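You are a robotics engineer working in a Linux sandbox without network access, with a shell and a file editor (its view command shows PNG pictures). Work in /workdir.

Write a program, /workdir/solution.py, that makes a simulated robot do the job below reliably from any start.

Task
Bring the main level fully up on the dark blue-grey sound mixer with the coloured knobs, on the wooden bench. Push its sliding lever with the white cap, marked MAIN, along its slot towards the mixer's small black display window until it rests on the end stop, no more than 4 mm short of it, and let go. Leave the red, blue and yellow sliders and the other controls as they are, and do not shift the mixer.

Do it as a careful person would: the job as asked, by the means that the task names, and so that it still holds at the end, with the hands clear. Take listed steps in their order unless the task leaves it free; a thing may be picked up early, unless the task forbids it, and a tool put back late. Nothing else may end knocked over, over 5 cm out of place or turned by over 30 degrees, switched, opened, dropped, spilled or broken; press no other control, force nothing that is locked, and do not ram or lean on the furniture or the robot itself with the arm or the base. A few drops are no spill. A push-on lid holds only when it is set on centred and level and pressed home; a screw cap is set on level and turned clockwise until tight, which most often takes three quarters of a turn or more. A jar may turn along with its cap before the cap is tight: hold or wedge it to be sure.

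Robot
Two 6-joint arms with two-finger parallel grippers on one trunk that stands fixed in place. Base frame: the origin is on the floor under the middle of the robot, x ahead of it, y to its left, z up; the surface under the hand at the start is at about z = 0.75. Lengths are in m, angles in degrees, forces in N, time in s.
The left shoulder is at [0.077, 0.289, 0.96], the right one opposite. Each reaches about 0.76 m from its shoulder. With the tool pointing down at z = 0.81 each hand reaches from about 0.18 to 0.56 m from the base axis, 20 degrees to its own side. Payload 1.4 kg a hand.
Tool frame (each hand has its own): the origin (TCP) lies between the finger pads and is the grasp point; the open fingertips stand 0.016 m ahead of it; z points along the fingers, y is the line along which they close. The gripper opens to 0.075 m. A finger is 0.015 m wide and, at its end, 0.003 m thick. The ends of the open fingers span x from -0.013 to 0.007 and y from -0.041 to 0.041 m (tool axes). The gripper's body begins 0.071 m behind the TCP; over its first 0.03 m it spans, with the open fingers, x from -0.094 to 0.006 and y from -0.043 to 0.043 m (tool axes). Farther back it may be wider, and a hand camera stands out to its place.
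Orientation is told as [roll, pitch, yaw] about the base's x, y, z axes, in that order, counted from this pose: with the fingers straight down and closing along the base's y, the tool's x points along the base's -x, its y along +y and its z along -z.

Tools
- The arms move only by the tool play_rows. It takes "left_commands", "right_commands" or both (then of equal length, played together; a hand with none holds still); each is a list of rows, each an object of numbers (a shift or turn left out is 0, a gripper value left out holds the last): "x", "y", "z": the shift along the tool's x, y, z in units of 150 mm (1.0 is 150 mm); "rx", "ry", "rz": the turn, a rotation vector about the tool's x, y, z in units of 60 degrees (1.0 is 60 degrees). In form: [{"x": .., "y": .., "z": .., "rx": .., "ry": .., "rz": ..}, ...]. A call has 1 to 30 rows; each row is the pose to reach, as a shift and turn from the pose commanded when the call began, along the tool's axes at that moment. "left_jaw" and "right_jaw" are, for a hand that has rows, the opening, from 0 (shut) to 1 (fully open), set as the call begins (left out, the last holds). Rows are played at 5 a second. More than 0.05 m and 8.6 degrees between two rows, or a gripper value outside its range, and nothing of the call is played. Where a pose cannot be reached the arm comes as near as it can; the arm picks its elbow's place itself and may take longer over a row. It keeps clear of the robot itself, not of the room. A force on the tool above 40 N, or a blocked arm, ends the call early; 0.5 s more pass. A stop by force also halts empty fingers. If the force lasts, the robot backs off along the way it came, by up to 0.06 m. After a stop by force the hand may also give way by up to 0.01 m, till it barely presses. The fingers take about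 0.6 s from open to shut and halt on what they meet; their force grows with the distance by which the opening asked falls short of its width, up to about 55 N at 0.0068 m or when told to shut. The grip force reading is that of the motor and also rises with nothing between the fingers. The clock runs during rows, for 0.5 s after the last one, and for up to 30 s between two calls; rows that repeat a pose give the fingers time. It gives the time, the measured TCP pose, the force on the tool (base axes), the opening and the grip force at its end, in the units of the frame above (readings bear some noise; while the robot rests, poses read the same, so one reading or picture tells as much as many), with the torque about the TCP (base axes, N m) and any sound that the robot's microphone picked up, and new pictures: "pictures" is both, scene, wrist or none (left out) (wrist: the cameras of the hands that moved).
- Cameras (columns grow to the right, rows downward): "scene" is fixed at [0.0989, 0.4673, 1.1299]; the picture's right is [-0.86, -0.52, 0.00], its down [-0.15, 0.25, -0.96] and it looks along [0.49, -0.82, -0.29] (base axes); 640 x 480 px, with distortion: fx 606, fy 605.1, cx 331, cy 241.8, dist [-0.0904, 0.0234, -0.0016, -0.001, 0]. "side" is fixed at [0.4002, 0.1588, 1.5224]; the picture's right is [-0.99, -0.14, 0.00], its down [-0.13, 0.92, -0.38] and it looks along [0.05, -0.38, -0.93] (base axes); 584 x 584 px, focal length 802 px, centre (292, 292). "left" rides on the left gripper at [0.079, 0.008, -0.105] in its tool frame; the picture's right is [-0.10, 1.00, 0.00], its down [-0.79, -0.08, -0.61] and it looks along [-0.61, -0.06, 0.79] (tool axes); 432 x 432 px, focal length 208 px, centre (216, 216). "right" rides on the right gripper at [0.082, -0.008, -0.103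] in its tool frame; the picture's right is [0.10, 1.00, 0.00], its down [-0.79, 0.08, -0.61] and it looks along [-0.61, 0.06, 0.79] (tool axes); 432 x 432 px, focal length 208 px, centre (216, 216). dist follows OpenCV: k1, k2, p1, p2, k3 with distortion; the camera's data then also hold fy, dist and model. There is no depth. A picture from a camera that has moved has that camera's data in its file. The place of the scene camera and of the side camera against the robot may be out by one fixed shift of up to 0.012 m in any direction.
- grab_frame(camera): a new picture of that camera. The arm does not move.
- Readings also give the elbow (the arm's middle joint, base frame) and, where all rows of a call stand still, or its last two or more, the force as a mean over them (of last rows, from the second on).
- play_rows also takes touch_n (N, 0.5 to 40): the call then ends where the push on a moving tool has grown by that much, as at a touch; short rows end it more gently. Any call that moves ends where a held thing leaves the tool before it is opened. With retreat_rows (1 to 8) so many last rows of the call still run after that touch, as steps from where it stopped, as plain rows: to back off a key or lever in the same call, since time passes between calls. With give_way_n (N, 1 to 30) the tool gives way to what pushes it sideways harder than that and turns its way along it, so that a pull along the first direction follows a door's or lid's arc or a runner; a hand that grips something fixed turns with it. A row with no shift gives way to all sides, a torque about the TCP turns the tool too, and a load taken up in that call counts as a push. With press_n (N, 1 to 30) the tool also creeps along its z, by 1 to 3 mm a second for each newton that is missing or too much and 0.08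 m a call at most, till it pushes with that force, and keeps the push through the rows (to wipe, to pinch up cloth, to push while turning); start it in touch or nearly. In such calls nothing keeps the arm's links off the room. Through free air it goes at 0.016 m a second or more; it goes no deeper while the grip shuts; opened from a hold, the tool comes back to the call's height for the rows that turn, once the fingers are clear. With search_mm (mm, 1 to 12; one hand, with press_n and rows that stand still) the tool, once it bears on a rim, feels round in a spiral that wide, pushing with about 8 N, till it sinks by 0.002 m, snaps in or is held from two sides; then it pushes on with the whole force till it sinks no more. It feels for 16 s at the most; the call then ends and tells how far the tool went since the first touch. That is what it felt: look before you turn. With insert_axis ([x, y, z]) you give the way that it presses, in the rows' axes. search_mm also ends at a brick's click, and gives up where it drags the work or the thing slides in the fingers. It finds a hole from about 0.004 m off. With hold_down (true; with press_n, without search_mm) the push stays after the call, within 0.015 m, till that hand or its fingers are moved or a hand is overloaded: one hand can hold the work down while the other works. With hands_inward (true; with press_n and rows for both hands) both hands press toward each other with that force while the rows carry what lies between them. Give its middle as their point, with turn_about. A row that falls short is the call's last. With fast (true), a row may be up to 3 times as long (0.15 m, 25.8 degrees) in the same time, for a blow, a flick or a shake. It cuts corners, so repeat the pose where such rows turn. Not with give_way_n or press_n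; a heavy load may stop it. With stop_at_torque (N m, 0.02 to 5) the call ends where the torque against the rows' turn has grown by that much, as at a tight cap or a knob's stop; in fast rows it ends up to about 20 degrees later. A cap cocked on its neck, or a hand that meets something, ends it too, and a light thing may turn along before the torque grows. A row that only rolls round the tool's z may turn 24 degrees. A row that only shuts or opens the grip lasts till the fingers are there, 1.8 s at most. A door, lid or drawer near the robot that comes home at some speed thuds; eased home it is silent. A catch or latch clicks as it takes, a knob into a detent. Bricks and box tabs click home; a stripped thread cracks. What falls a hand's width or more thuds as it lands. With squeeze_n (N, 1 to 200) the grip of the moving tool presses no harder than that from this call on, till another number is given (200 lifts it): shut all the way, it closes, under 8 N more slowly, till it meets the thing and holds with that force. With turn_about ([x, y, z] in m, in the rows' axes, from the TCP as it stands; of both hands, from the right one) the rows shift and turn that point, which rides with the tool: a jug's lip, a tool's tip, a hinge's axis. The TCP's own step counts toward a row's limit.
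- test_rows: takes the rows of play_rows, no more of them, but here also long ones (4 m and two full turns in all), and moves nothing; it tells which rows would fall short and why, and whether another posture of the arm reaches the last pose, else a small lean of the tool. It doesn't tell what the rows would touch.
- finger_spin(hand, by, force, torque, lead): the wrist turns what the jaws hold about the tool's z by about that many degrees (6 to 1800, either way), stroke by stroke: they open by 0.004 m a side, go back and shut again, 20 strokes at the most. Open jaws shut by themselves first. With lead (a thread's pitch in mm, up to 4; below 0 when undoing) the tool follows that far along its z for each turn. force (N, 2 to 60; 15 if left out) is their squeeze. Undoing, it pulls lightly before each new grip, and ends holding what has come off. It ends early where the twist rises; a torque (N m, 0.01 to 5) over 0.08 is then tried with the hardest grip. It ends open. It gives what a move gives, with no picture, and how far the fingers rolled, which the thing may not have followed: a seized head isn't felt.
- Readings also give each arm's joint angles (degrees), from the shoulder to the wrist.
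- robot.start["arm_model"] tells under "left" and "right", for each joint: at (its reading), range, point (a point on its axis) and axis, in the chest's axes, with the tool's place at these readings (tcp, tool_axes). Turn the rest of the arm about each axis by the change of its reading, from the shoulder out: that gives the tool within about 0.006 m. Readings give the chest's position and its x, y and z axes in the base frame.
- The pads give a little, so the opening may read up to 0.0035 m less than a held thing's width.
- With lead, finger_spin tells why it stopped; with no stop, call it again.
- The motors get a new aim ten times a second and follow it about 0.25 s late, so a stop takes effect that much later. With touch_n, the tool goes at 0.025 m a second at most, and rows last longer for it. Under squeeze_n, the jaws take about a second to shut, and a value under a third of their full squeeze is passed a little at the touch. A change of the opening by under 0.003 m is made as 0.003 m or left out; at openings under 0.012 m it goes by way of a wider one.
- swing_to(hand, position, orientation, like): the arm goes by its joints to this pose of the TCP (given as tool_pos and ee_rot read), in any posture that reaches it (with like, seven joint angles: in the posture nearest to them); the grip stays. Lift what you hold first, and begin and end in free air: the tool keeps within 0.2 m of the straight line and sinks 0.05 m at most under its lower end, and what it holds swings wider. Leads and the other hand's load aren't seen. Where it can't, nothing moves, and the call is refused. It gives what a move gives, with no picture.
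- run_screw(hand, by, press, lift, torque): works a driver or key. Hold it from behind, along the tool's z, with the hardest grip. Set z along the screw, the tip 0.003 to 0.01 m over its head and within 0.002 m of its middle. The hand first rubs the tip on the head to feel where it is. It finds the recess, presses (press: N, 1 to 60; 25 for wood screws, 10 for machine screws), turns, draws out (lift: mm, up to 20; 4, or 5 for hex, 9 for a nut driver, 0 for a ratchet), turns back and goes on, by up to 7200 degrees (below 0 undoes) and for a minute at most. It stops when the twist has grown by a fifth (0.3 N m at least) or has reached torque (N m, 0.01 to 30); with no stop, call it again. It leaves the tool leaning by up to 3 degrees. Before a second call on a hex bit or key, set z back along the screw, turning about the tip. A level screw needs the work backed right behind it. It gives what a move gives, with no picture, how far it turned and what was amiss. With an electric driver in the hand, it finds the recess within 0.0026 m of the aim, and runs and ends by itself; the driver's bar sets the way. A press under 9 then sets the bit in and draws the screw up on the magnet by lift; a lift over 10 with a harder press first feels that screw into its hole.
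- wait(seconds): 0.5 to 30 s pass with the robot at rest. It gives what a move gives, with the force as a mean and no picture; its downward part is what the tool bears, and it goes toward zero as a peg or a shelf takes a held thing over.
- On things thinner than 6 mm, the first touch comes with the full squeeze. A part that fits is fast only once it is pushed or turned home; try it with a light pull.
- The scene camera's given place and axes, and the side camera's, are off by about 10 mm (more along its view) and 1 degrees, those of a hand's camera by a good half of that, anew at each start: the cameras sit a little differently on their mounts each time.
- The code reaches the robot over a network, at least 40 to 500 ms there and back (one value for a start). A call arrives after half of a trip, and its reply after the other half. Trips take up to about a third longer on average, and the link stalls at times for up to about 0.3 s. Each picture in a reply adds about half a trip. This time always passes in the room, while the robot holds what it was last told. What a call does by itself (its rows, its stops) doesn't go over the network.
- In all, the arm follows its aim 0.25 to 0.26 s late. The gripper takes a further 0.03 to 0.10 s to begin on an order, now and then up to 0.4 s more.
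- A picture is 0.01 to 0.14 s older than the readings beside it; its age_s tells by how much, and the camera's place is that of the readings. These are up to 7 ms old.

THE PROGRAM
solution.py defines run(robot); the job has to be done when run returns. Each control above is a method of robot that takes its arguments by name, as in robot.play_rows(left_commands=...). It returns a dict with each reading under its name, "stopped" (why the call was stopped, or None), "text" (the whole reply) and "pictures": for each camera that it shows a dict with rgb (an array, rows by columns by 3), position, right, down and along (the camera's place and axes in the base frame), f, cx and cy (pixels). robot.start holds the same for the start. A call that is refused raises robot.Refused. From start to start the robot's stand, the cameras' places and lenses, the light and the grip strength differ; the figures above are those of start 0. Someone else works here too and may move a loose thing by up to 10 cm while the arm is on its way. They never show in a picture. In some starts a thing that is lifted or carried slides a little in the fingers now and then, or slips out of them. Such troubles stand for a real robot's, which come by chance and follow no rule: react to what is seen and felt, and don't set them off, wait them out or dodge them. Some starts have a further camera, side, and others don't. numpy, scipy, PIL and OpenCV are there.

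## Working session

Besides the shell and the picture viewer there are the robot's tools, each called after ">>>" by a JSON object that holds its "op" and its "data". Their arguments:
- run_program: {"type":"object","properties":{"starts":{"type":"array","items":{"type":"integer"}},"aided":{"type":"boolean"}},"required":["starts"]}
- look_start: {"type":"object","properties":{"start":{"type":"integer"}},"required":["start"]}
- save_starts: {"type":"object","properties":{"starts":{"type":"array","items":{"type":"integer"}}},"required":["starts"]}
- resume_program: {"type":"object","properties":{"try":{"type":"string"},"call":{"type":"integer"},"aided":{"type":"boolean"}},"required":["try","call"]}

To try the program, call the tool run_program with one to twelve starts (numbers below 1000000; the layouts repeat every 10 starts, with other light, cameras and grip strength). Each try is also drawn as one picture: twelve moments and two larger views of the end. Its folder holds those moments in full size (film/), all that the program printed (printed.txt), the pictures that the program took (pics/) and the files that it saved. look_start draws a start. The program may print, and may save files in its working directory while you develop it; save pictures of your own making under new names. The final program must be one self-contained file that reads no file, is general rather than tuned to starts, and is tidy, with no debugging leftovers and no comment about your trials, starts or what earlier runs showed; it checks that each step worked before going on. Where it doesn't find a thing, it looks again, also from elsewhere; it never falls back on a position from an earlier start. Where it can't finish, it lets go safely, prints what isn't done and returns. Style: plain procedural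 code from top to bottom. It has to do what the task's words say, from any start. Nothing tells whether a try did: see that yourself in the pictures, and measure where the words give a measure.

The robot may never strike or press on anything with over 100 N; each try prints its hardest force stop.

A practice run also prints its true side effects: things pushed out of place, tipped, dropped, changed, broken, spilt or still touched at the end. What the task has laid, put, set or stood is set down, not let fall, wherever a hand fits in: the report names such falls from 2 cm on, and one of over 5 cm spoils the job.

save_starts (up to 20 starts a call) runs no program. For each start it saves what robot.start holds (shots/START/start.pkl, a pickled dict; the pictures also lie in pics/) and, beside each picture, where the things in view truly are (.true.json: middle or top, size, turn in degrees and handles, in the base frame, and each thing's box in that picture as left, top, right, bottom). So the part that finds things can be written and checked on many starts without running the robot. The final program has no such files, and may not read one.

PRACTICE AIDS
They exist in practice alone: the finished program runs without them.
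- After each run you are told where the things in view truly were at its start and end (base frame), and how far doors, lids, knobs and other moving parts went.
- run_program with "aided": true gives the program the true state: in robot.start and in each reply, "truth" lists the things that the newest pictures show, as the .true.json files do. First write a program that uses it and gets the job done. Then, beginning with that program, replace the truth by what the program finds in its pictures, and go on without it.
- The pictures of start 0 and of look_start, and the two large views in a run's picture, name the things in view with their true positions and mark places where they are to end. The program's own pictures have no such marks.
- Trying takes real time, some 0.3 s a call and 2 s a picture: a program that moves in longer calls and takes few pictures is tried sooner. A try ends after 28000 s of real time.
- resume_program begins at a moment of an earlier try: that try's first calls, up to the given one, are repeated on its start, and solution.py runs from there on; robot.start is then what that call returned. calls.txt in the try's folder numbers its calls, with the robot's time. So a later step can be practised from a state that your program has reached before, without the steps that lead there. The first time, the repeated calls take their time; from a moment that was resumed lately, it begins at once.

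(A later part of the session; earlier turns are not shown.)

```bash
cd /workdir; ls; cmp core.py solution.py && echo same; cat solution.py
```

```text
an1.py
an2.py
core.py
core_v1.py
core_v2.py
core_v3.py
devhook.txt
devlib.txt
exp1.txt
exp2.txt
kin.py
montage.py
off1.py
off2.py
off3.py
off4.py
off5.pkl
off5.py
off6.py
off7.py
off8.py
off9.py
pics
runs
shots
show.py
solution.py
start0
view
vis0.py
vis1.py
vis2.py
same
"""Slide the mixer's MAIN lever up to its end stop with the shut fingertips of one hand.

The arm's readings are too rough for a cap this small, so the hand camera does the measuring:
it sees the fingertips, and a drawing of the mixer's panel is fitted to each of its pictures.

Panel frame: the origin is on the panel under the MAIN cap at its lowest level, x runs along
the slot towards the display, y across to the other sliders, z up. Lengths are in m.
"""
from itertools import product

import cv2
import numpy as np
from scipy.optimize import least_squares
from scipy.spatial.transform import Rotation

# The mixer. Its channels are listed in the order MAIN, TAPE, AUX, MIC.
LANES = (0.0, 0.052, 0.098, 0.144)
LABELS = (("MAIN", 0.0138), ("TAPE", 0.0149), ("AUX", 0.0117), ("MIC", 0.0094))  # half widths
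YELLOW, BLUE, RED = (30, 62), (185, 235), (-13, 17)  # hues of the TAPE, AUX and MIC caps and knobs
TRAVEL = 0.060
CAP_HALF = np.array([0.011, 0.0063])
CAP_FOOT, CAP_TOP = 0.002, 0.013
KNOB_X, KNOB_RADIUS, KNOB_TOP = 0.134, 0.0088, 0.0162
KEY_X, KEY_HALF, KEY_TOP = 0.090, np.array([0.0066, 0.0092]), 0.004
PANEL_OVER_BENCH = 0.045

# The drawing of the panel. Each solid has two paints in a row: its sides, then its top.
X_MIN, X_MAX, Y_MIN, Y_MAX = -0.023, 0.160, -0.024, 0.168
TEXEL = 0.0002
OVERSAMPLE = 3
BARE, LETTERS, TICKS, SLOT, DISPLAY, CAPS, KNOBS, KEYS, PAINTS = 1, 2, 3, 4, 5, 6, 14, 20, 22
FIT_TO_FIND, FIT_TO_FOLLOW = 0.72, 0.5  # share of the picture's detail that it has to explain

# The hand. The "tip" is the lowest corner of the shut fingers, which the hand camera sees.
BENCH_Z = 0.75
TIP_IN_TOOL = np.array([0.006, 0.0, 0.016])
TIP_THICKNESS = 0.0034
TILT = 30  # degrees forward, for reach
TIP_BEHIND_CAP = 0.0235  # from the tip to the middle of the cap that the tilted fingers push
REST_SPOTS = ((0.26, 0.24, 0.90), (0.26, 0.32, 0.87), (0.24, 0.17, 0.87))  # y to the hand's side
LOOKOUTS = ((0.41, -0.06, 0.97), (0.42, -0.13, 0.97), (0.42, 0.01, 0.99), (0.40, 0.09, 1.00),
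            (0.33, -0.06, 0.97))

# The push.
GLIDE = ((0.075, 0.060), (0.052, 0.032), (0.032, 0.017), (0.014, 0.009))  # gap to cap, height
RIDE = 0.005  # height of the tip over the panel
STEP, CREEP = 0.012, 0.004
MAX_LAG = 0.012  # the soft arm pushes the harder, the farther it is behind its command
AT_STOP = TRAVEL - 0.002


class Setback(Exception):
    """A step did not work; the message tells which."""


# ---------------------------------------------------------------- moving a hand

def tool_axes(roll_pitch_yaw):
    return Rotation.from_euler("xyz", roll_pitch_yaw, degrees=True).as_matrix() * [-1, 1, -1]


def read_pose(reply, side):
    return np.array(reply[side + "_tool_pos"]), tool_axes(reply[side + "_ee_rot"])


def straight_rows(start, goal):
    """Rows that lead in a straight line from one pose to another, and settle there."""
    shift = start[1].T @ (goal[0] - start[0])
    turn = Rotation.from_matrix(start[1].T @ goal[1]).as_rotvec(degrees=True)
    count = int(max(np.linalg.norm(shift) / 0.025, np.linalg.norm(turn) / 5)) + 2
    whole = np.r_[shift / 0.15, turn / 60]
    return [dict(zip(("x", "y", "z", "rx", "ry", "rz"), (whole * min(i / count, 1)).tolist()))
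            for i in range(1, count + 2)]


def in_reach(robot, hand, position, axes):
    rows = straight_rows(hand["aim"], (position, axes))
    return "every row is in reach" in robot.test_rows(**{hand["side"] + "_commands": rows})["text"]


def move(robot, hand, position, axes, jaw=0.0, pictures="wrist"):
    """Command a pose of the TCP, and keep track of what the arm was last told."""
    side = hand["side"]
    rows = straight_rows(hand["aim"], (position, axes))
    reply = robot.play_rows(pictures=pictures, **{side + "_commands": rows, side + "_jaw": jaw})
    if reply["stopped"] or "out of reach" in reply["text"]:
        hand["aim"] = read_pose(reply, side)
        raise Setback(f"the {side} arm stopped short ({reply['stopped'] or 'out of reach'})")
    hand["aim"] = (np.array(position), axes)
    return reply


def own_side(hand, spot):
    return np.array(spot) * [1, 1 if hand["side"] == "left" else -1, 1]


def lift_off(robot, hand):
    """Rise clear of the controls. Rising more than going back keeps the soft arm from dipping."""
    position, axes = hand["aim"]
    rise = REST_SPOTS[0][2] - 0.02 - position[2]
    if rise > 0.01:
        back = -axes[:, 2] * [1, 1, 0] / np.sin(np.radians(TILT))
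        move(robot, hand, position + rise * (0.6 * back + [0, 0, 1]), axes, pictures="none")


def park(robot, hand):
    """Bring the hand to rest at its own side. Tells whether it got there."""
    for _ in range(3):
        try:
            lift_off(robot, hand)
            move(robot, hand, own_side(hand, REST_SPOTS[0]), tool_axes([0, 0, 0]), pictures="none")
            return True
        except (Setback, robot.Refused) as setback:
            print("While parking:", setback)
    return False


# ---------------------------------------------------------------- finding the fingertips

def camera_pose(picture):
    axes = np.array([picture["right"], picture["down"], picture["along"]]).T
    return Rotation.from_matrix(axes).as_matrix(), np.array(picture["position"])


def to_pixels(points, picture):
    """Where points in the camera's frame lie in its picture."""
    return points[..., :2] / points[..., 2:] * picture["f"] + [picture["cx"], picture["cy"]]


def project(points, camera, picture):
    return to_pixels((np.asarray(points) - camera[1]) @ camera[0], picture)


def find_apex(picture, near):
    """The end of the grey finger that stands out against the wood near a pixel, or None."""
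    zoom, half = 4, 28
    left, top = np.round(near).astype(int) - half
    patch = picture["rgb"][top:top + 2 * half, left:left + 2 * half].astype(np.float32)
    warmth = cv2.GaussianBlur(patch[..., 0] - patch[..., 2], (0, 0), 0.6)
    wood, finger = np.median(warmth[:half]), np.percentile(warmth, 3)
    grey = cv2.resize(warmth, None, fx=zoom, fy=zoom) < (wood + finger) / 2
    _, parts = cv2.connectedComponents(grey.astype(np.uint8))
    from_below = parts[-1][parts[-1] > 0]
    if wood - finger < 20 or not from_below.size:
        return None
    rows, cols = np.nonzero(parts == np.bincount(from_below).argmax())
    end = rows < rows.min() + 2 * zoom
    if rows.min() == 0 or np.ptp(cols[end]) > 10 * zoom:
        return None
    return np.array([left, top]) + np.array([cols[end].mean() + 0.5, rows.min()]) / zoom


def find_tip(robot, hand):
    """Measure where the tip lies in the hand camera's frame, from the open and shut fingers."""
    side = hand["side"]
    for spot in REST_SPOTS:
        points, pixels = [], []
        for jaw, fingers in ((1.0, (-1, 1)), (0.0, (0,))):
            reply = move(robot, hand, own_side(hand, spot), tool_axes([0, 0, 0]), jaw, "none")
            if abs(reply[side + "_width"] - 0.075 * jaw) > 0.001:
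                reply = robot.wait(seconds=1)
            picture = robot.grab_frame(camera=side)["pictures"][side]
            camera = camera_pose(picture)
            position, axes = read_pose(reply, side)
            spread = (reply[side + "_width"] + TIP_THICKNESS) / 2
            for finger in fingers:
                point = position + axes @ (TIP_IN_TOOL + [0, finger * spread, 0])
                points.append((point - camera[1]) @ camera[0])
                pixels.append(find_apex(picture, to_pixels(points[-1], picture)))
        if any(pixel is None for pixel in pixels):
            continue
        fit = least_squares(lambda s: (to_pixels(points + s, picture) - pixels).ravel(), np.zeros(3))
        if np.abs(fit.fun).max() < 2.5 and np.linalg.norm(fit.x) < 0.04:
            hand["tip"] = points[-1] + fit.x
            hand["open_view"] = open_view(picture, pixels[-1])
            return
    raise Setback(f"the {side} hand's fingertips were not found in its pictures")


def open_view(picture, apex):
    """Mask of the picture's upper part, true where the shut fingers hide nothing."""
    rows, cols = np.mgrid[:int(apex[1]) + 70, :picture["rgb"].shape[1]]
    below = rows - apex[1]
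    half_width = 5 + 0.55 * np.maximum(below, 0) + 0.3 * np.maximum(below - 20, 0)
    return (below < -3) | (np.abs(cols - apex[0]) > half_width)


# ---------------------------------------------------------------- drawing the panel

def panel_print():
    """The flat print on the panel as a map of paints, with x up and y to the left."""
    sheet = np.full((round((X_MAX - X_MIN) / TEXEL), round((Y_MAX - Y_MIN) / TEXEL)), BARE, np.uint8)

    def area(x0, x1, y, half):
        return sheet[round((X_MAX - x1) / TEXEL):round((X_MAX - x0) / TEXEL),
                     round((Y_MAX - y - half) / TEXEL):round((Y_MAX - y + half) / TEXEL)]

    def write(text, field):
        ink = cv2.putText(np.zeros((120, 400), np.uint8), text, (20, 90),
                          cv2.FONT_HERSHEY_SIMPLEX, 3, 255, 11)
        x, y, width, height = cv2.boundingRect(ink)
        field[cv2.resize(ink[y:y + height, x:x + width], field.shape[::-1]) > 127] = LETTERS

    for y, (text, half) in zip(LANES, LABELS):
        write(text, area(-0.0215, -0.0131, y, half))
        for x in np.linspace(0, TRAVEL, 9):
            area(x - 0.0004, x + 0.0004, y, 0.012)[:] = TICKS
        area(-0.004, TRAVEL + 0.0035, y, 0.0012)[:] = SLOT
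    for y in LANES[1:]:
        write("GAIN", area(0.110, 0.115, y, 0.0085))
    area(0.1298, 0.1469, 0, 0.0217)[:] = DISPLAY
    return sheet


PRINT = panel_print()


def panel_solids(levels):
    """Caps, knobs and keys, each as middle, outline, foot, top and paint."""
    angles = np.radians(np.arange(11.25, 360, 22.5))
    circle = np.c_[np.cos(angles), np.sin(angles)]
    cap = np.sign(circle) * (CAP_HALF - 0.0012) + circle * 0.0012
    solids = [((level, y), cap, CAP_FOOT, CAP_TOP, CAPS + 2 * i)
              for i, (level, y) in enumerate(zip(levels, LANES))]
    for i, y in enumerate(LANES[1:]):
        solids.append(((KNOB_X, y), circle * KNOB_RADIUS, 0, KNOB_TOP, KNOBS + 2 * i))
        solids.append(((KEY_X, y), np.sign(circle) * KEY_HALF, 0, KEY_TOP, KEYS))
    return solids


def draw_panel(camera, levels, picture, shape):
    """The paints that the camera would see, OVERSAMPLE times finer than its picture."""
    axes, place = camera
    lens = np.array([[picture["f"], 0, picture["cx"]], [0, picture["f"], picture["cy"]], [0, 0, 1]])
    finer = np.array([[OVERSAMPLE, 0, -0.5], [0, OVERSAMPLE, -0.5], [0, 0, 1]])
    corner = np.array([X_MAX - TEXEL / 2, Y_MAX - TEXEL / 2, 0]) - place
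    plane = np.column_stack([(0, -TEXEL, 0), (-TEXEL, 0, 0), corner])
    drawing = cv2.warpPerspective(PRINT, finer @ lens @ axes.T @ plane,
                                  (shape[1] * OVERSAMPLE, shape[0] * OVERSAMPLE),
                                  flags=cv2.INTER_NEAREST)

    def fill(points, paint):
        if ((points - place) @ axes[:, 2]).min() > 0.01:
            pixels = np.round((project(points, camera, picture) * OVERSAMPLE - 0.5) * 16)
            cv2.fillConvexPoly(drawing, cv2.convexHull(pixels.astype(np.int32)), paint, shift=4)

    far_first = sorted(panel_solids(levels), key=lambda solid: -np.linalg.norm(solid[0] - place[:2]))
    for middle, outline, foot, top, paint in far_first:
        base = np.c_[middle + outline, np.full(len(outline), foot)]
        lid = np.c_[middle + outline * 0.96, np.full(len(outline), top)]
        fill(np.r_[base, lid], paint)
        fill(lid, paint + 1)
        if paint < KNOBS:
            fill((lid - lid.mean(0)) * [0.03, 1, 1] + lid.mean(0), SLOT)
    return drawing


# ---------------------------------------------------------------- finding the panel

def has_colour(rgb, hues, saturation):
    h, s, v = cv2.split(cv2.cvtColor(np.float32(rgb / 255), cv2.COLOR_RGB2HSV))
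    return ((h - hues[0]) % 360 < hues[1] - hues[0]) & (s > saturation) & (v > 0.12)


def colour_spots(picture, hues, saturation):
    """Middles of the small patches of one colour."""
    mask = has_colour(cv2.GaussianBlur(np.float32(picture["rgb"]), (0, 0), 0.8), hues, saturation)
    mask = cv2.morphologyEx(np.uint8(mask), cv2.MORPH_CLOSE, np.ones((3, 3)))
    mask = cv2.morphologyEx(mask, cv2.MORPH_OPEN, np.ones((3, 3)))
    _, _, stats, middles = cv2.connectedComponentsWithStats(mask)
    size = stats[:, cv2.CC_STAT_AREA]
    return middles[(size > 14) & (size < 2500)] + 0.5


def guess_panel(picture, saturation):
    """Yield rough camera poses and levels: a row of coloured knobs with matching caps before it."""
    axes, place = camera_pose(picture)
    height = BENCH_Z + PANEL_OVER_BENCH
    spots = []
    for hues in (YELLOW, BLUE, RED):
        pixels = colour_spots(picture, hues, saturation)
        rays = np.c_[(pixels - [picture["cx"], picture["cy"]]) / picture["f"], np.ones(len(pixels))]
        spots.append([(pixel, place + ray * (height + KNOB_TOP / 2 - place[2]) / ray[2])
                      for pixel, ray in zip(pixels, rays @ axes.T) if ray[2] < -0.1])
    for knobs in product(*spots):
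        yellow, blue, red = (spot[1] for spot in knobs)
        span = np.linalg.norm(red - yellow)
        scale = span / (LANES[3] - LANES[1])
        if not 0.6 < scale < 1.7 or np.linalg.norm((red + yellow) / 2 - blue) > 0.12 * span:
            continue
        across = (red - yellow) / span
        frame = np.column_stack([np.cross(across, (0, 0, 1)), across, (0, 0, 1)])
        middle = np.array([KNOB_X, LANES[2], KNOB_TOP / 2])
        caps = []
        for y, candidates in zip(LANES[1:], spots):
            placed = [(pixel, middle + (point - blue) @ frame / scale) for pixel, point in candidates]
            in_lane = [(abs(at[1] - y), *pixel) for pixel, at in placed
                       if -0.05 < at[0] < TRAVEL + 0.025 and abs(at[1] - y) < 0.035]
            caps += [min(in_lane)[1:]] if in_lane else []
        if len(caps) < 3:
            continue
        pixels = np.array([spot[0] for spot in knobs] + caps)

        def pose(x):
            turned = Rotation.from_rotvec(x[:3]).as_matrix() @ frame.T @ axes
            return turned, middle + (place - blue) @ frame / scale + x[3:6]

        def misfit(x):
            points = [(KNOB_X, y, KNOB_TOP / 2) for y in LANES[1:]]
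            points += [(level, y, (CAP_FOOT + CAP_TOP) / 2) for level, y in zip(x[6:], LANES[1:])]
            return np.r_[(project(points, pose(x), picture) - pixels).ravel(), x[:3] / 0.3]

        fit = least_squares(misfit, np.r_[np.zeros(6), np.full(3, 0.001)], x_scale=0.01,
                            bounds=([-np.inf] * 6 + [0] * 3, [np.inf] * 6 + [TRAVEL] * 3))
        if np.abs(fit.fun).max() < 3:
            yield pose(fit.x), np.r_[0, fit.x[6:]]


def scan_main_level(picture, camera, visible):
    """The level at which a cap in the MAIN slot would cover the whitest pixels."""
    levels = np.arange(0, TRAVEL + 0.0005, 0.001)
    body = np.array(list(product(np.linspace(-0.01, 0.01, 9), np.linspace(-0.0055, 0.0055, 9),
                                 np.linspace(CAP_FOOT, CAP_TOP, 5))))
    pixels = project(body + levels[:, None, None] * [1, 0, 0], camera, picture) - 0.5
    pixels = pixels.astype(np.float32)
    whiteness = picture["rgb"][:len(visible)].min(axis=2) * visible
    total, weight = (cv2.remap(layer.astype(np.float32), pixels, None, cv2.INTER_LINEAR).sum(axis=1)
                     for layer in (whiteness, visible))
    return levels[np.argmax(total / (weight + 10))]


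def fit_step(picture, camera, levels, visible, blur, fit_levels):
    """One Gauss-Newton step on the camera's pose and the levels; also tells how well they fit.

    The paints' colours are taken from the picture, and slow changes of light are filtered out.
    """
    axes, place = camera
    drawing = draw_panel(camera, levels, picture, visible.shape)
    paints = drawing[OVERSAMPLE // 2::OVERSAMPLE, OVERSAMPLE // 2::OVERSAMPLE]
    used = (cv2.erode(paints, np.ones((3, 3))) > 0) & visible
    if used.sum() < 1500:
        return camera, levels, 0.0
    mask = used.astype(np.float32)[..., None]
    wide = (max(21, 7 * int(blur)),) * 2
    near_share = cv2.GaussianBlur(mask, (0, 0), blur)[used][:, None]
    wide_share = cv2.blur(mask, wide)[used][:, None]

    def detail(image):
        image = image * mask
        return (cv2.GaussianBlur(image, (0, 0), blur)[used] / near_share
                - cv2.blur(image, wide)[used] / wide_share)

    covers = np.dstack([cv2.resize(cv2.compare(drawing, paint, cv2.CMP_EQ), visible.shape[::-1],
                                   interpolation=cv2.INTER_AREA)
                        for paint in range(LETTERS, PAINTS)]) / np.float32(255)
    seen, drawn = detail(picture["rgb"][:len(visible)] / np.float32(255)), detail(covers)
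    colours = np.linalg.solve(drawn.T @ drawn + 0.01 * np.eye(drawn.shape[1]), drawn.T @ seen)
    error = seen - drawn @ colours
    slope_down, slope_right = map(detail, np.gradient(covers @ np.float32(colours), axis=(0, 1)))

    rows, cols = np.nonzero(used)
    x, y = (cols + 0.5 - picture["cx"]) / picture["f"], (rows + 0.5 - picture["cy"]) / picture["f"]
    height = np.where(cv2.dilate(paints, np.ones((3, 3)))[used] >= CAPS, 0.008, 0)
    nearness = np.clip((axes[2, 0] * x + axes[2, 1] * y + axes[2, 2]) / (height - place[2]), 0, 100)
    flow = [(x * y, 1 + y * y), (-1 - x * x, -x * y), (y, -x),
            (-nearness, 0 * x), (0 * x, -nearness), (x * nearness, y * nearness)]
    for i in range(len(LANES)):
        on_cap = cv2.dilate(np.uint8(paints // 2 == CAPS // 2 + i), np.ones((5, 5)))[used]
        rate = fit_levels * on_cap * nearness
        flow.append((rate * (axes[0, 0] - x * axes[0, 2]), rate * (axes[0, 1] - y * axes[0, 2])))
    jacobian = -picture["f"] * np.stack([slope_right, slope_down], axis=2) @ np.array(flow).T

    size = np.linalg.norm(error, axis=1)
    trust = np.repeat(1 / (1 + (size / (4 * np.median(size) + 0.001)) ** 2), 3)
    jacobian = jacobian.reshape(-1, len(flow))
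    weighted = jacobian.T * trust
    step = np.linalg.solve(weighted @ jacobian + np.diag([1] * 3 + [100] * 7), weighted @ error.ravel())
    camera = axes @ Rotation.from_rotvec(step[:3]).as_matrix(), place + axes @ step[3:6]
    levels = np.clip(levels + step[6:], -0.003, TRAVEL + 0.003)
    return camera, levels, 1 - (error ** 2).sum() / (seen ** 2).sum()


def tape_cap_is_yellow(picture, camera, levels):
    """The lanes look much alike; this colour tells that the drawing is not a lane off."""
    pixel = project((levels[1], LANES[1], (CAP_FOOT + CAP_TOP) / 2), camera, picture) - 0.5
    patch = cv2.getRectSubPix(picture["rgb"], (5, 5), pixel.tolist())
    return has_colour(patch.mean(axis=(0, 1), keepdims=True), YELLOW, 0.45).item()


def fit_panel(hand, picture, camera, levels, fit_levels):
    """Fit the drawing to the picture, coarse to fine. Gives what was seen, or None."""
    for blur in (5, 5, 3, 3, 3, 1.5, 1.5, 1.5, 0.8, 0.8, 0.8, 0.8):
        if fit_levels and blur >= 3:
            levels = np.r_[scan_main_level(picture, camera, hand["open_view"]), levels[1:]]
        camera, levels, quality = fit_step(picture, camera, levels, hand["open_view"], blur, fit_levels)
    panel_axes = camera_pose(picture)[0] @ camera[0].T
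    lies_flat = panel_axes[2, 2] > np.cos(np.radians(15))
    fits = quality > (FIT_TO_FIND if fit_levels else FIT_TO_FOLLOW)
    if not (fits and lies_flat and tape_cap_is_yellow(picture, camera, levels)):
        return None
    yaw = np.arctan2(panel_axes[1, 0], panel_axes[0, 0])
    return {"levels": levels, "tip": camera[1] + camera[0] @ hand["tip"], "camera": camera,
            "picture": picture, "heading": Rotation.from_euler("z", yaw).as_matrix()}


def find_panel(hand, picture):
    """Search the whole picture for the panel, and read its levels."""
    for saturation in (0.42, 0.33, 0.52, 0.25):
        for camera, levels in guess_panel(picture, saturation):
            seen = fit_panel(hand, picture, camera, levels, fit_levels=True)
            if seen:
                return seen
    return None


def follow_panel(hand, picture, before):
    """Find the panel where it was before. The levels are kept: the fingers may hide the cap."""
    (old_axes, old_place), (axes, place) = camera_pose(before["picture"]), camera_pose(picture)
    camera = (before["camera"][0] @ old_axes.T @ axes,
              before["camera"][1] + (place - old_place) @ before["heading"])
    return fit_panel(hand, picture, camera, before["levels"], fit_levels=False)


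# ---------------------------------------------------------------- the job

def survey(robot, hand):
    """Find the mixer and read its levels from high up, where the fingers don't hide the slot."""
    axes = tool_axes([0, -TILT, 0])
    slot_ends = [(-CAP_HALF[0], 0, 0), (TRAVEL + CAP_HALF[0], 0, CAP_TOP)]
    for spot in LOOKOUTS:
        if not in_reach(robot, hand, spot, axes):
            continue
        picture = move(robot, hand, spot, axes)["pictures"][hand["side"]]
        seen = find_panel(hand, picture)
        if seen:
            pixels = np.float32([project(slot_ends, seen["camera"], picture)])
            if cv2.remap(np.float32(hand["open_view"]), pixels, None, cv2.INTER_NEAREST).all():
                print("Levels in mm:", np.round(seen["levels"] * 1000, 1))
                return seen
    raise Setback(f"the {hand['side']} hand's camera got no clear view of the mixer")


def shift_and_look(robot, hand, before, step):
    """Move the hand by a step that is given in the panel's axes, and see where the tip got to."""
    side, axes = hand["side"], hand["aim"][1]
    position = hand["aim"][0] + before["heading"] @ step
    if not in_reach(robot, hand, position, axes):
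        raise Setback(f"the lever is out of the {side} hand's reach")
    seen = (follow_panel(hand, move(robot, hand, position, axes)["pictures"][side], before)
            or follow_panel(hand, robot.grab_frame(camera=side)["pictures"][side], before))
    if not seen or np.linalg.norm(seen["tip"] - before["tip"] - step) > 0.025:
        raise Setback("the mixer is not where it was")
    return seen


def approach(robot, hand, seen):
    """Glide down behind the MAIN cap. Going only forwards keeps the joints' friction steady."""
    for gap, height in GLIDE:
        goal = np.array([seen["levels"][0] - TIP_BEHIND_CAP - gap, 0, height])
        seen = shift_and_look(robot, hand, seen, goal - seen["tip"])
    return seen


def push(robot, hand, seen):
    """Advance along the slot in short steps until the end stop holds the fingers back."""
    lag = 0.0
    while lag < MAX_LAG:
        tip = seen["tip"]
        to_go = TRAVEL - TIP_BEHIND_CAP - tip[0]
        if to_go < -0.008 or abs(tip[1]) > 0.010 or tip[2] > CAP_TOP + 0.003:
            raise Setback("the fingers are not behind the cap")
        ahead = np.clip(to_go, CREEP, STEP)
        steer = np.clip([-tip[1], RIDE - tip[2]], -0.4 * ahead, 0.4 * ahead)
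        seen = shift_and_look(robot, hand, seen, np.r_[ahead, steer])
        gained = seen["tip"][0] - tip[0]
        lag += ahead - gained
        if to_go - gained < CREEP and gained < ahead / 4:
            return
    raise Setback("the fingers were held back short of the end stop")


def bring_up(robot, hand):
    """One go at the lever. Gives its level as seen with the fingers clear of the mixer."""
    if "tip" not in hand:
        find_tip(robot, hand)
    before = survey(robot, hand)
    if before["levels"][0] > AT_STOP:
        return before["levels"][0]
    push(robot, hand, approach(robot, hand, before))
    lift_off(robot, hand)
    after = survey(robot, hand)
    if np.abs(after["levels"] - before["levels"])[1:].max() > 0.004:
        print("Not as asked: another slider has moved.")
    return after["levels"][0]


def run(robot):
    right, left = ({"side": side, "aim": read_pose(robot.start, side)} for side in ("right", "left"))
    level, clear = 0.0, park(robot, left)
    for hand in (right, right, left, right, left):
        if level > AT_STOP or not clear:
            break
        try:
            level = bring_up(robot, hand)
        except (Setback, robot.Refused) as setback:
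            print("Setback:", setback)
        clear = park(robot, hand)
    if level > AT_STOP:
        print("MAIN is at its end stop.")
    else:
        print("Not done: MAIN was not seen at its end stop.")
    if not clear:
        print("Not done: a hand could not be brought to rest.")
```

>>> {"op": "run_program", "data": {"starts": [200,201,202,203,204,205,206,207,208,209,210,211]}}

```text
start 200: the program ran to its end; ended at 62 s after 35 calls; force stops 0; side effects: none; picture: runs/012_start200/film.png
truly, at the start (base frame, m): main fader middle [0.517, -0.022, 0.802], slid to 0.0 (shut 0.0, open 0.06); tape rewind key middle [0.513, -0.123, 0.802], slid to -0.0 (shut 0.0, open 0.004); tape play key middle [0.513, -0.165, 0.802], slid to -0.0 (shut 0.0, open 0.004); tape volume knob middle [0.485, -0.217, 0.779], turned to 135.0 degrees (shut 0.0, open 270.0); tape stop key middle [0.513, -0.207, 0.802], slid to -0.0 (shut 0.0, open 0.004); tape fader middle [0.517, 0.03, 0.802], slid to 0.0 (shut 0.0, open 0.06); tape player lid middle [0.588, -0.165, 0.801], turned to -0.0 degrees (shut 0.0, open 90.0); aux fader middle [0.517, 0.076, 0.802], slid to 0.0 (shut 0.0, open 0.06); mic fader middle [0.517, 0.122, 0.802], slid to 0.0 (shut 0.0, open 0.06); low c piano key middle [0.538, -0.316, 0.78], turned to -0.0 degrees (shut 0.0, open 4.0); low d piano key middle [0.532, -0.339, 0.78], turned to -0.0 degrees (shut 0.0, open 4.0); tape player middle [0.622, -0.165, 0.774], turned -90.0 degrees; low c sharp piano key middle [0.566, -0.328, 0.786], turned to -0.0 degrees (shut 0.0, open 4.0); low e piano key middle [0.538, -0.363, 0.78], turned to -0.0 degrees (shut 0.0, open 4.0); headphone plug middle [0.52, 0.255, 0.793], turned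 -90.0 degrees; low d sharp piano key middle [0.566, -0.35, 0.786], turned to -0.0 degrees (shut 0.0, open 4.0)
truly, at the end (base frame, m): main fader middle [0.577, -0.022, 0.802], slid to 0.06 (shut 0.0, open 0.06); tape volume knob middle [0.485, -0.217, 0.779], turned to 135.0 degrees (shut 0.0, open 270.0); tape stop key middle [0.513, -0.207, 0.802], slid to -0.0 (shut 0.0, open 0.004); tape play key middle [0.513, -0.165, 0.802], slid to -0.0 (shut 0.0, open 0.004); headphone plug middle [0.52, 0.255, 0.793], turned -90.0 degrees; tape rewind key middle [0.513, -0.123, 0.802], slid to -0.0 (shut 0.0, open 0.004); headphone amplifier middle [0.52, 0.262, 0.768], turned -90.0 degrees; mic fader middle [0.517, 0.122, 0.802], slid to 0.0 (shut 0.0, open 0.06); low c piano key middle [0.538, -0.316, 0.78], turned to -0.0 degrees (shut 0.0, open 4.0); low d piano key middle [0.532, -0.339, 0.78], turned to -0.0 degrees (shut 0.0, open 4.0); aux fader middle [0.517, 0.076, 0.802], slid to 0.0 (shut 0.0, open 0.06); low e piano key middle [0.538, -0.363, 0.78], turned to -0.0 degrees (shut 0.0, open 4.0); low f piano key middle [0.538, -0.381, 0.78], turned to -0.0 degrees (shut 0.0, open 4.0); low c sharp piano key middle [0.566, -0.328, 0.786], turned to -0.0 degrees (shut 0.0, open 4.0); lid release key middle [0.572, 0.282, 0.781], slid to -0.0 (shut 0.0, open 0.002); burn key middle [0.575, 0.232, 0.78], slid to -0.0 (shut 0.0, open 0.002)
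truly, parts that move: main fader slides from 0 (shut) to 60 (open) mm: 0 at the start, 0 to 60 on the way, 60 at the end; tape rewind key slides from 0 (shut) to 4 (open) mm: -0 at the start, -0 to -0 on the way, -0 at the end; tape play key slides from 0 (shut) to 4 (open) mm: -0 at the start, -0 to -0 on the way, -0 at the end; tape volume knob turns from 0 (shut) to 270 (open) degrees: 135 at the start, 135 to 135 on the way, 135 at the end; tape stop key slides from 0 (shut) to 4 (open) mm: -0 at the start, -0 to -0 on the way, -0 at the end; tape fader slides from 0 (shut) to 60 (open) mm: 0 at the start, 0 to 0 on the way, 0 at the end; tape player lid turns from 0 (shut) to 90 (open) degrees: -0 at the start, -0 to -0 on the way, -0 at the end; aux fader slides from 0 (shut) to 60 (open) mm: 0 at the start, 0 to 0 on the way, 0 at the end
Levels in mm: [-0.2 -0.6 -1.1 -0.6]
Levels in mm: [59.6 -1.5 -1.9 -0.5]
MAIN is at its end stop.

start 201: the program ran to its end; ended at 65 s after 35 calls; force stops 0; side effects: none; picture: runs/012_start201/film.png
truly, at the start (base frame, m): main fader middle [0.467, 0.028, 0.802], slid to 0.0 (shut 0.0, open 0.06); aux fader middle [0.467, 0.126, 0.802], slid to 0.0 (shut 0.0, open 0.06); mic fader middle [0.467, 0.172, 0.802], slid to 0.0 (shut 0.0, open 0.06); tape fader middle [0.467, 0.08, 0.802], slid to 0.0 (shut 0.0, open 0.06); tape rewind key middle [0.463, -0.073, 0.802], slid to -0.0 (shut 0.0, open 0.004); tape play key middle [0.463, -0.115, 0.802], slid to -0.0 (shut 0.0, open 0.004); tape volume knob middle [0.435, -0.167, 0.779], turned to 135.0 degrees (shut 0.0, open 270.0); tape stop key middle [0.463, -0.157, 0.802], slid to -0.0 (shut 0.0, open 0.004); headphone plug middle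 [0.47, 0.305, 0.793], turned -90.0 degrees; aux mute key middle [0.557, 0.126, 0.797], slid to -0.0 (shut 0.0, open 0.002); mic mute key middle [0.557, 0.172, 0.797], slid to -0.0 (shut 0.0, open 0.002); tape mute key middle [0.557, 0.08, 0.797], slid to -0.0 (shut 0.0, open 0.002); headphone amplifier middle [0.47, 0.312, 0.768], turned -90.0 degrees; tape player lid middle [0.538, -0.115, 0.801], turned to -0.0 degrees (shut 0.0, open 90.0); mixer middle [0.572, 0.1, 0.772], turned -90.0 degrees; burn key middle [0.525, 0.282, 0.78], slid to -0.0 (shut 0.0, open 0.002)
truly, at the end (base frame, m): main fader middle [0.527, 0.028, 0.802], slid to 0.06 (shut 0.0, open 0.06); tape volume knob middle [0.435, -0.167, 0.779], turned to 135.0 degrees (shut 0.0, open 270.0); mic fader middle [0.467, 0.172, 0.802], slid to 0.0 (shut 0.0, open 0.06); tape stop key middle [0.463, -0.157, 0.802], slid to -0.0 (shut 0.0, open 0.004); headphone plug middle [0.47, 0.305, 0.793], turned -90.0 degrees; aux fader middle [0.467, 0.126, 0.802], slid to 0.0 (shut 0.0, open 0.06); headphone amplifier middle [0.47, 0.312, 0.768], turned -90.0 degrees; tape play key middle [0.463, -0.115, 0.802], slid to -0.0 (shut 0.0, open 0.004); low e piano key middle [0.488, -0.313, 0.78], turned to -0.0 degrees (shut 0.0, open 4.0); low f piano key middle [0.488, -0.331, 0.78], turned to -0.0 degrees (shut 0.0, open 4.0); low g piano key middle [0.482, -0.355, 0.78], turned to -0.0 degrees (shut 0.0, open 4.0); tape fader middle [0.467, 0.08, 0.802], slid to 0.0 (shut 0.0, open 0.06); tape rewind key middle [0.463, -0.073, 0.802], slid to -0.0 (shut 0.0, open 0.004); low a piano key middle [0.482, -0.376, 0.78], turned to -0.0 degrees (shut 0.0, open 4.0); burn key middle [0.525, 0.282, 0.78], slid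 to -0.0 (shut 0.0, open 0.002); low f sharp piano key middle [0.516, -0.344, 0.786], turned to -0.0 degrees (shut 0.0, open 4.0)
truly, parts that move: main fader slides from 0 (shut) to 60 (open) mm: 0 at the start, 0 to 60 on the way, 60 at the end; aux fader slides from 0 (shut) to 60 (open) mm: 0 at the start, 0 to 0 on the way, 0 at the end; mic fader slides from 0 (shut) to 60 (open) mm: 0 at the start, 0 to 0 on the way, 0 at the end; tape fader slides from 0 (shut) to 60 (open) mm: 0 at the start, 0 to 0 on the way, 0 at the end; tape rewind key slides from 0 (shut) to 4 (open) mm: -0 at the start, -0 to -0 on the way, -0 at the end; tape play key slides from 0 (shut) to 4 (open) mm: -0 at the start, -0 to -0 on the way, -0 at the end; tape volume knob turns from 0 (shut) to 270 (open) degrees: 135 at the start, 135 to 135 on the way, 135 at the end; tape stop key slides from 0 (shut) to 4 (open) mm: -0 at the start, -0 to -0 on the way, -0 at the end
Levels in mm: [-0.2 -1.  -0.6 -0.5]
Levels in mm: [59.8 -1.  -1.1 -0.4]
MAIN is at its end stop.

start 202: the program ran to its end; ended at 70 s after 35 calls; force stops 0; side effects: none; picture: runs/012_start202/film.png
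truly, at the start (base frame, m): main fader middle [0.467, -0.022, 0.802], slid to 0.0 (shut 0.0, open 0.06); tape stop key middle [0.463, -0.207, 0.802], slid to -0.0 (shut 0.0, open 0.004); tape play key middle [0.463, -0.165, 0.802], slid to -0.0 (shut 0.0, open 0.004); tape volume knob middle [0.435, -0.217, 0.779], turned to 135.0 degrees (shut 0.0, open 270.0); tape rewind key middle [0.463, -0.123, 0.802], slid to -0.0 (shut 0.0, open 0.004); tape player lid middle [0.538, -0.165, 0.801], turned to -0.0 degrees (shut 0.0, open 90.0); low c piano key middle [0.488, -0.316, 0.78], turned to -0.0 degrees (shut 0.0, open 4.0); low d piano key middle [0.482, -0.339, 0.78], turned to -0.0 degrees (shut 0.0, open 4.0); low c sharp piano key middle [0.516, -0.328, 0.786], turned to -0.0 degrees (shut 0.0, open 4.0); low e piano key middle [0.488, -0.363, 0.78], turned to -0.0 degrees (shut 0.0, open 4.0); low d sharp piano key middle [0.516, -0.35, 0.786], turned to -0.0 degrees (shut 0.0, open 4.0); tape player middle [0.572, -0.165, 0.774], turned -90.0 degrees; low f piano key middle [0.488, -0.381, 0.78], turned to -0.0 degrees (shut 0.0, open 4.0); tape fader middle [0.467, 0.03, 0.802], slid to 0.0 (shut 0.0, open 0.06); mic fader middle [0.467, 0.122, 0.802], slid to 0.0 (shut 0.0, open 0.06); aux fader middle [0.467, 0.076, 0.802], slid to 0.0 (shut 0.0, open 0.06)
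truly, at the end (base frame, m): main fader middle [0.527, -0.022, 0.802], slid to 0.06 (shut 0.0, open 0.06); tape volume knob middle [0.435, -0.217, 0.779], turned to 135.0 degrees (shut 0.0, open 270.0); tape stop key middle [0.463, -0.207, 0.802], slid to -0.0 (shut 0.0, open 0.004); headphone plug middle [0.47, 0.255, 0.793], turned -90.0 degrees; tape play key middle [0.463, -0.165, 0.802], slid to -0.0 (shut 0.0, open 0.004); headphone amplifier middle [0.47, 0.262, 0.768], turned -90.0 degrees; tape rewind key middle [0.463, -0.123, 0.802], slid to -0.0 (shut 0.0, open 0.004); mic fader middle [0.467, 0.122, 0.802], slid to 0.0 (shut 0.0, open 0.06); low c piano key middle [0.488, -0.316, 0.78], turned to -0.0 degrees (shut 0.0, open 4.0); low d piano key middle [0.482, -0.339, 0.78], turned to -0.0 degrees (shut 0.0, open 4.0); low e piano key middle [0.488, -0.363, 0.78], turned to -0.0 degrees (shut 0.0, open 4.0); aux fader middle [0.467, 0.076, 0.802], slid to 0.0 (shut 0.0, open 0.06); low f piano key middle [0.488, -0.381, 0.78], turned to -0.0 degrees (shut 0.0, open 4.0); low c sharp piano key middle [0.516, -0.328, 0.786], turned to -0.0 degrees (shut 0.0, open 4.0); lid release key middle [0.522, 0.282, 0.781], slid to -0.0 (shut 0.0, open 0.002); burn key middle [0.525, 0.232, 0.78], slid to -0.0 (shut 0.0, open 0.002)
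truly, parts that move: main fader slides from 0 (shut) to 60 (open) mm: 0 at the start, 0 to 60 on the way, 60 at the end; tape stop key slides from 0 (shut) to 4 (open) mm: -0 at the start, -0 to -0 on the way, -0 at the end; tape play key slides from 0 (shut) to 4 (open) mm: -0 at the start, -0 to -0 on the way, -0 at the end; tape volume knob turns from 0 (shut) to 270 (open) degrees: 135 at the start, 135 to 135 on the way, 135 at the end; tape rewind key slides from 0 (shut) to 4 (open) mm: -0 at the start, -0 to -0 on the way, -0 at the end; tape player lid turns from 0 (shut) to 90 (open) degrees: -0 at the start, -0 to -0 on the way, -0 at the end; low c piano key turns from 0 (shut) to 4 (open) degrees: -0 at the start, -0 to -0 on the way, -0 at the end; low d piano key turns from 0 (shut) to 4 (open) degrees: -0 at the start, -0 to -0 on the way, -0 at the end
Levels in mm: [-0.1 -0.9 -1.3 -0.8]
Levels in mm: [59.9 -0.9 -1.7 -1. ]
MAIN is at its end stop.

start 203: the program ran to its end; ended at 63 s after 35 calls; force stops 0; side effects: none; picture: runs/012_start203/film.png
truly, at the start (base frame, m): main fader middle [0.517, -0.022, 0.802], slid to 0.0 (shut 0.0, open 0.06); tape rewind key middle [0.513, -0.123, 0.802], slid to -0.0 (shut 0.0, open 0.004); tape play key middle [0.513, -0.165, 0.802], slid to -0.0 (shut 0.0, open 0.004); mic fader middle [0.517, 0.122, 0.802], slid to 0.0 (shut 0.0, open 0.06); tape volume knob middle [0.485, -0.217, 0.779], turned to 135.0 degrees (shut 0.0, open 270.0); tape stop key middle [0.513, -0.207, 0.802], slid to -0.0 (shut 0.0, open 0.004); aux fader middle [0.517, 0.076, 0.802], slid to 0.0 (shut 0.0, open 0.06); headphone plug middle [0.52, 0.255, 0.793], turned -90.0 degrees; tape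 fader middle [0.517, 0.03, 0.802], slid to 0.0 (shut 0.0, open 0.06); headphone amplifier middle [0.52, 0.262, 0.768], turned -90.0 degrees; tape player lid middle [0.588, -0.165, 0.801], turned to -0.0 degrees (shut 0.0, open 90.0); burn key middle [0.575, 0.232, 0.78], slid to -0.0 (shut 0.0, open 0.002); mic mute key middle [0.607, 0.122, 0.797], slid to -0.0 (shut 0.0, open 0.002); aux mute key middle [0.607, 0.076, 0.797], slid to -0.0 (shut 0.0, open 0.002); headphone cord middle [0.612, 0.191, 0.777]; low c piano key middle [0.538, -0.316, 0.78], turned to -0.0 degrees (shut 0.0, open 4.0)
truly, at the end (base frame, m): main fader middle [0.577, -0.022, 0.802], slid to 0.06 (shut 0.0, open 0.06); tape volume knob middle [0.485, -0.217, 0.779], turned to 135.0 degrees (shut 0.0, open 270.0); tape stop key middle [0.513, -0.207, 0.802], slid to -0.0 (shut 0.0, open 0.004); headphone plug middle [0.52, 0.255, 0.793], turned -90.0 degrees; tape play key middle [0.513, -0.165, 0.802], slid to -0.0 (shut 0.0, open 0.004); headphone amplifier middle [0.52, 0.262, 0.768], turned -90.0 degrees; tape rewind key middle [0.513, -0.123, 0.802], slid to -0.0 (shut 0.0, open 0.004); mic fader middle [0.517, 0.122, 0.802], slid to 0.0 (shut 0.0, open 0.06); low c piano key middle [0.538, -0.316, 0.78], turned to -0.0 degrees (shut 0.0, open 4.0); low d piano key middle [0.532, -0.339, 0.78], turned to -0.0 degrees (shut 0.0, open 4.0); aux fader middle [0.517, 0.076, 0.802], slid to 0.0 (shut 0.0, open 0.06); low e piano key middle [0.538, -0.363, 0.78], turned to -0.0 degrees (shut 0.0, open 4.0); low f piano key middle [0.538, -0.381, 0.78], turned to -0.0 degrees (shut 0.0, open 4.0); burn key middle [0.575, 0.232, 0.78], slid to -0.0 (shut 0.0, open 0.002); low g piano key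 middle [0.532, -0.405, 0.78], turned to -0.0 degrees (shut 0.0, open 4.0); low d sharp piano key middle [0.566, -0.35, 0.786], turned to -0.0 degrees (shut 0.0, open 4.0)
truly, parts that move: main fader slides from 0 (shut) to 60 (open) mm: 0 at the start, 0 to 60 on the way, 60 at the end; tape rewind key slides from 0 (shut) to 4 (open) mm: -0 at the start, -0 to -0 on the way, -0 at the end; tape play key slides from 0 (shut) to 4 (open) mm: -0 at the start, -0 to -0 on the way, -0 at the end; mic fader slides from 0 (shut) to 60 (open) mm: 0 at the start, 0 to 0 on the way, 0 at the end; tape volume knob turns from 0 (shut) to 270 (open) degrees: 135 at the start, 135 to 135 on the way, 135 at the end; tape stop key slides from 0 (shut) to 4 (open) mm: -0 at the start, -0 to -0 on the way, -0 at the end; aux fader slides from 0 (shut) to 60 (open) mm: 0 at the start, 0 to 0 on the way, 0 at the end; tape fader slides from 0 (shut) to 60 (open) mm: 0 at the start, 0 to 0 on the way, 0 at the end
Levels in mm: [ 0.2 -0.7 -1.6 -0.9]
Levels in mm: [59.4 -1.  -1.3 -0.6]
MAIN is at its end stop.

start 204: the program ran to its end; ended at 64 s after 35 calls; force stops 0; side effects: none; picture: runs/012_start204/film.png
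truly, at the start (base frame, m): main fader middle [0.467, 0.028, 0.802], slid to 0.0 (shut 0.0, open 0.06); mic fader middle [0.467, 0.172, 0.802], slid to 0.0 (shut 0.0, open 0.06); aux fader middle [0.467, 0.126, 0.802], slid to 0.0 (shut 0.0, open 0.06); tape fader middle [0.467, 0.08, 0.802], slid to 0.0 (shut 0.0, open 0.06); tape play key middle [0.463, -0.115, 0.802], slid to -0.0 (shut 0.0, open 0.004); tape stop key middle [0.463, -0.157, 0.802], slid to -0.0 (shut 0.0, open 0.004); tape rewind key middle [0.463, -0.073, 0.802], slid to -0.0 (shut 0.0, open 0.004); tape volume knob middle [0.435, -0.167, 0.779], turned to 135.0 degrees (shut 0.0, open 270.0); headphone plug middle [0.47, 0.305, 0.793], turned -90.0 degrees; headphone amplifier middle [0.47, 0.312, 0.768], turned -90.0 degrees; mic mute key middle [0.557, 0.172, 0.797], slid to -0.0 (shut 0.0, open 0.002); aux mute key middle [0.557, 0.126, 0.797], slid to -0.0 (shut 0.0, open 0.002); burn key middle [0.525, 0.282, 0.78], slid to -0.0 (shut 0.0, open 0.002); tape mute key middle [0.557, 0.08, 0.797], slid to -0.0 (shut 0.0, open 0.002); headphone cord middle [0.562, 0.241, 0.777]; tape player lid middle [0.538, -0.115, 0.801], turned to -0.0 degrees (shut 0.0, open 90.0)
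truly, at the end (base frame, m): main fader middle [0.527, 0.028, 0.802], slid to 0.06 (shut 0.0, open 0.06); tape volume knob middle [0.435, -0.167, 0.779], turned to 135.0 degrees (shut 0.0, open 270.0); tape stop key middle [0.463, -0.157, 0.802], slid to -0.0 (shut 0.0, open 0.004); mic fader middle [0.467, 0.172, 0.802], slid to 0.0 (shut 0.0, open 0.06); headphone plug middle [0.47, 0.305, 0.793], turned -90.0 degrees; tape play key middle [0.463, -0.115, 0.802], slid to -0.0 (shut 0.0, open 0.004); low d piano key middle [0.482, -0.289, 0.78], turned to -0.0 degrees (shut 0.0, open 4.0); headphone amplifier middle [0.47, 0.312, 0.768], turned -90.0 degrees; aux fader middle [0.467, 0.126, 0.802], slid to 0.0 (shut 0.0, open 0.06); low e piano key middle [0.488, -0.313, 0.78], turned to -0.0 degrees (shut 0.0, open 4.0); low f piano key middle [0.488, -0.331, 0.78], turned to -0.0 degrees (shut 0.0, open 4.0); low g piano key middle [0.482, -0.355, 0.78], turned to -0.0 degrees (shut 0.0, open 4.0); tape rewind key middle [0.463, -0.073, 0.802], slid to -0.0 (shut 0.0, open 0.004); tape fader middle [0.467, 0.08, 0.802], slid to 0.0 (shut 0.0, open 0.06); low d sharp piano key middle [0.516, -0.3, 0.786], turned to -0.0 degrees (shut 0.0, open 4.0); low a piano key middle [0.482, -0.376, 0.78], turned to -0.0 degrees (shut 0.0, open 4.0)
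truly, parts that move: main fader slides from 0 (shut) to 60 (open) mm: 0 at the start, 0 to 60 on the way, 60 at the end; mic fader slides from 0 (shut) to 60 (open) mm: 0 at the start, 0 to 0 on the way, 0 at the end; aux fader slides from 0 (shut) to 60 (open) mm: 0 at the start, 0 to 0 on the way, 0 at the end; tape fader slides from 0 (shut) to 60 (open) mm: 0 at the start, 0 to 0 on the way, 0 at the end; tape play key slides from 0 (shut) to 4 (open) mm: -0 at the start, -0 to -0 on the way, -0 at the end; tape stop key slides from 0 (shut) to 4 (open) mm: -0 at the start, -0 to -0 on the way, -0 at the end; tape rewind key slides from 0 (shut) to 4 (open) mm: -0 at the start, -0 to -0 on the way, -0 at the end; tape volume knob turns from 0 (shut) to 270 (open) degrees: 135 at the start, 135 to 135 on the way, 135 at the end
Levels in mm: [-0.2 -0.8 -0.7 -0.8]
Levels in mm: [59.9 -1.1 -1.4 -0.7]
MAIN is at its end stop.

start 205: the program ran to its end; ended at 71 s after 35 calls; force stops 0; side effects: none; picture: runs/012_start205/film.png
truly, at the start (base frame, m): main fader middle [0.467, -0.022, 0.802], slid to 0.0 (shut 0.0, open 0.06); mic fader middle [0.467, 0.122, 0.802], slid to 0.0 (shut 0.0, open 0.06); aux fader middle [0.467, 0.076, 0.802], slid to 0.0 (shut 0.0, open 0.06); tape fader middle [0.467, 0.03, 0.802], slid to 0.0 (shut 0.0, open 0.06); headphone plug middle [0.47, 0.255, 0.793], turned -90.0 degrees; headphone amplifier middle [0.47, 0.262, 0.768], turned -90.0 degrees; mic mute key middle [0.557, 0.122, 0.797], slid to -0.0 (shut 0.0, open 0.002); aux mute key middle [0.557, 0.076, 0.797], slid to -0.0 (shut 0.0, open 0.002); burn key middle [0.525, 0.232, 0.78], slid to -0.0 (shut 0.0, open 0.002); headphone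 cord middle [0.562, 0.191, 0.777]; tape mute key middle [0.557, 0.03, 0.797], slid to -0.0 (shut 0.0, open 0.002); lid release key middle [0.522, 0.282, 0.781], slid to -0.0 (shut 0.0, open 0.002); mixer middle [0.572, 0.05, 0.772], turned -90.0 degrees; mic gain knob middle [0.601, 0.122, 0.804], turned to 135.0 degrees (shut 0.0, open 270.0); aux gain knob middle [0.601, 0.076, 0.804], turned to 135.0 degrees (shut 0.0, open 270.0); tape play key middle [0.463, -0.165, 0.802], slid to -0.0 (shut 0.0, open 0.004)
truly, at the end (base frame, m): main fader middle [0.527, -0.022, 0.802], slid to 0.06 (shut 0.0, open 0.06); tape volume knob middle [0.435, -0.217, 0.779], turned to 135.0 degrees (shut 0.0, open 270.0); tape stop key middle [0.463, -0.207, 0.802], slid to -0.0 (shut 0.0, open 0.004); headphone plug middle [0.47, 0.255, 0.793], turned -90.0 degrees; tape play key middle [0.463, -0.165, 0.802], slid to -0.0 (shut 0.0, open 0.004); headphone amplifier middle [0.47, 0.262, 0.768], turned -90.0 degrees; tape rewind key middle [0.463, -0.123, 0.802], slid to -0.0 (shut 0.0, open 0.004); mic fader middle [0.467, 0.122, 0.802], slid to 0.0 (shut 0.0, open 0.06); low c piano key middle [0.488, -0.316, 0.78], turned to -0.0 degrees (shut 0.0, open 4.0); low d piano key middle [0.482, -0.339, 0.78], turned to -0.0 degrees (shut 0.0, open 4.0); aux fader middle [0.467, 0.076, 0.802], slid to 0.0 (shut 0.0, open 0.06); low e piano key middle [0.488, -0.363, 0.78], turned to -0.0 degrees (shut 0.0, open 4.0); lid release key middle [0.522, 0.282, 0.781], slid to -0.0 (shut 0.0, open 0.002); burn key middle [0.525, 0.232, 0.78], slid to -0.0 (shut 0.0, open 0.002); low f piano key middle [0.488, -0.381, 0.78], turned to -0.0 degrees (shut 0.0, open 4.0); low c sharp piano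 key middle [0.516, -0.328, 0.786], turned to -0.0 degrees (shut 0.0, open 4.0)
truly, parts that move: main fader slides from 0 (shut) to 60 (open) mm: 0 at the start, 0 to 60 on the way, 60 at the end; mic fader slides from 0 (shut) to 60 (open) mm: 0 at the start, 0 to 0 on the way, 0 at the end; aux fader slides from 0 (shut) to 60 (open) mm: 0 at the start, 0 to 0 on the way, 0 at the end; tape fader slides from 0 (shut) to 60 (open) mm: 0 at the start, 0 to 0 on the way, 0 at the end; mic mute key slides from 0 (shut) to 2 (open) mm: -0 at the start, -0 to -0 on the way, -0 at the end; aux mute key slides from 0 (shut) to 2 (open) mm: -0 at the start, -0 to -0 on the way, -0 at the end; burn key slides from 0 (shut) to 2 (open) mm: -0 at the start, -0 to -0 on the way, -0 at the end; tape mute key slides from 0 (shut) to 2 (open) mm: -0 at the start, -0 to -0 on the way, -0 at the end
Levels in mm: [-0.2 -1.5 -1.2 -0.6]
Levels in mm: [59.7 -1.7 -1.2 -0.4]
MAIN is at its end stop.

start 206: the program ran to its end; ended at 67 s after 35 calls; force stops 0; side effects: none; picture: runs/012_start206/film.png
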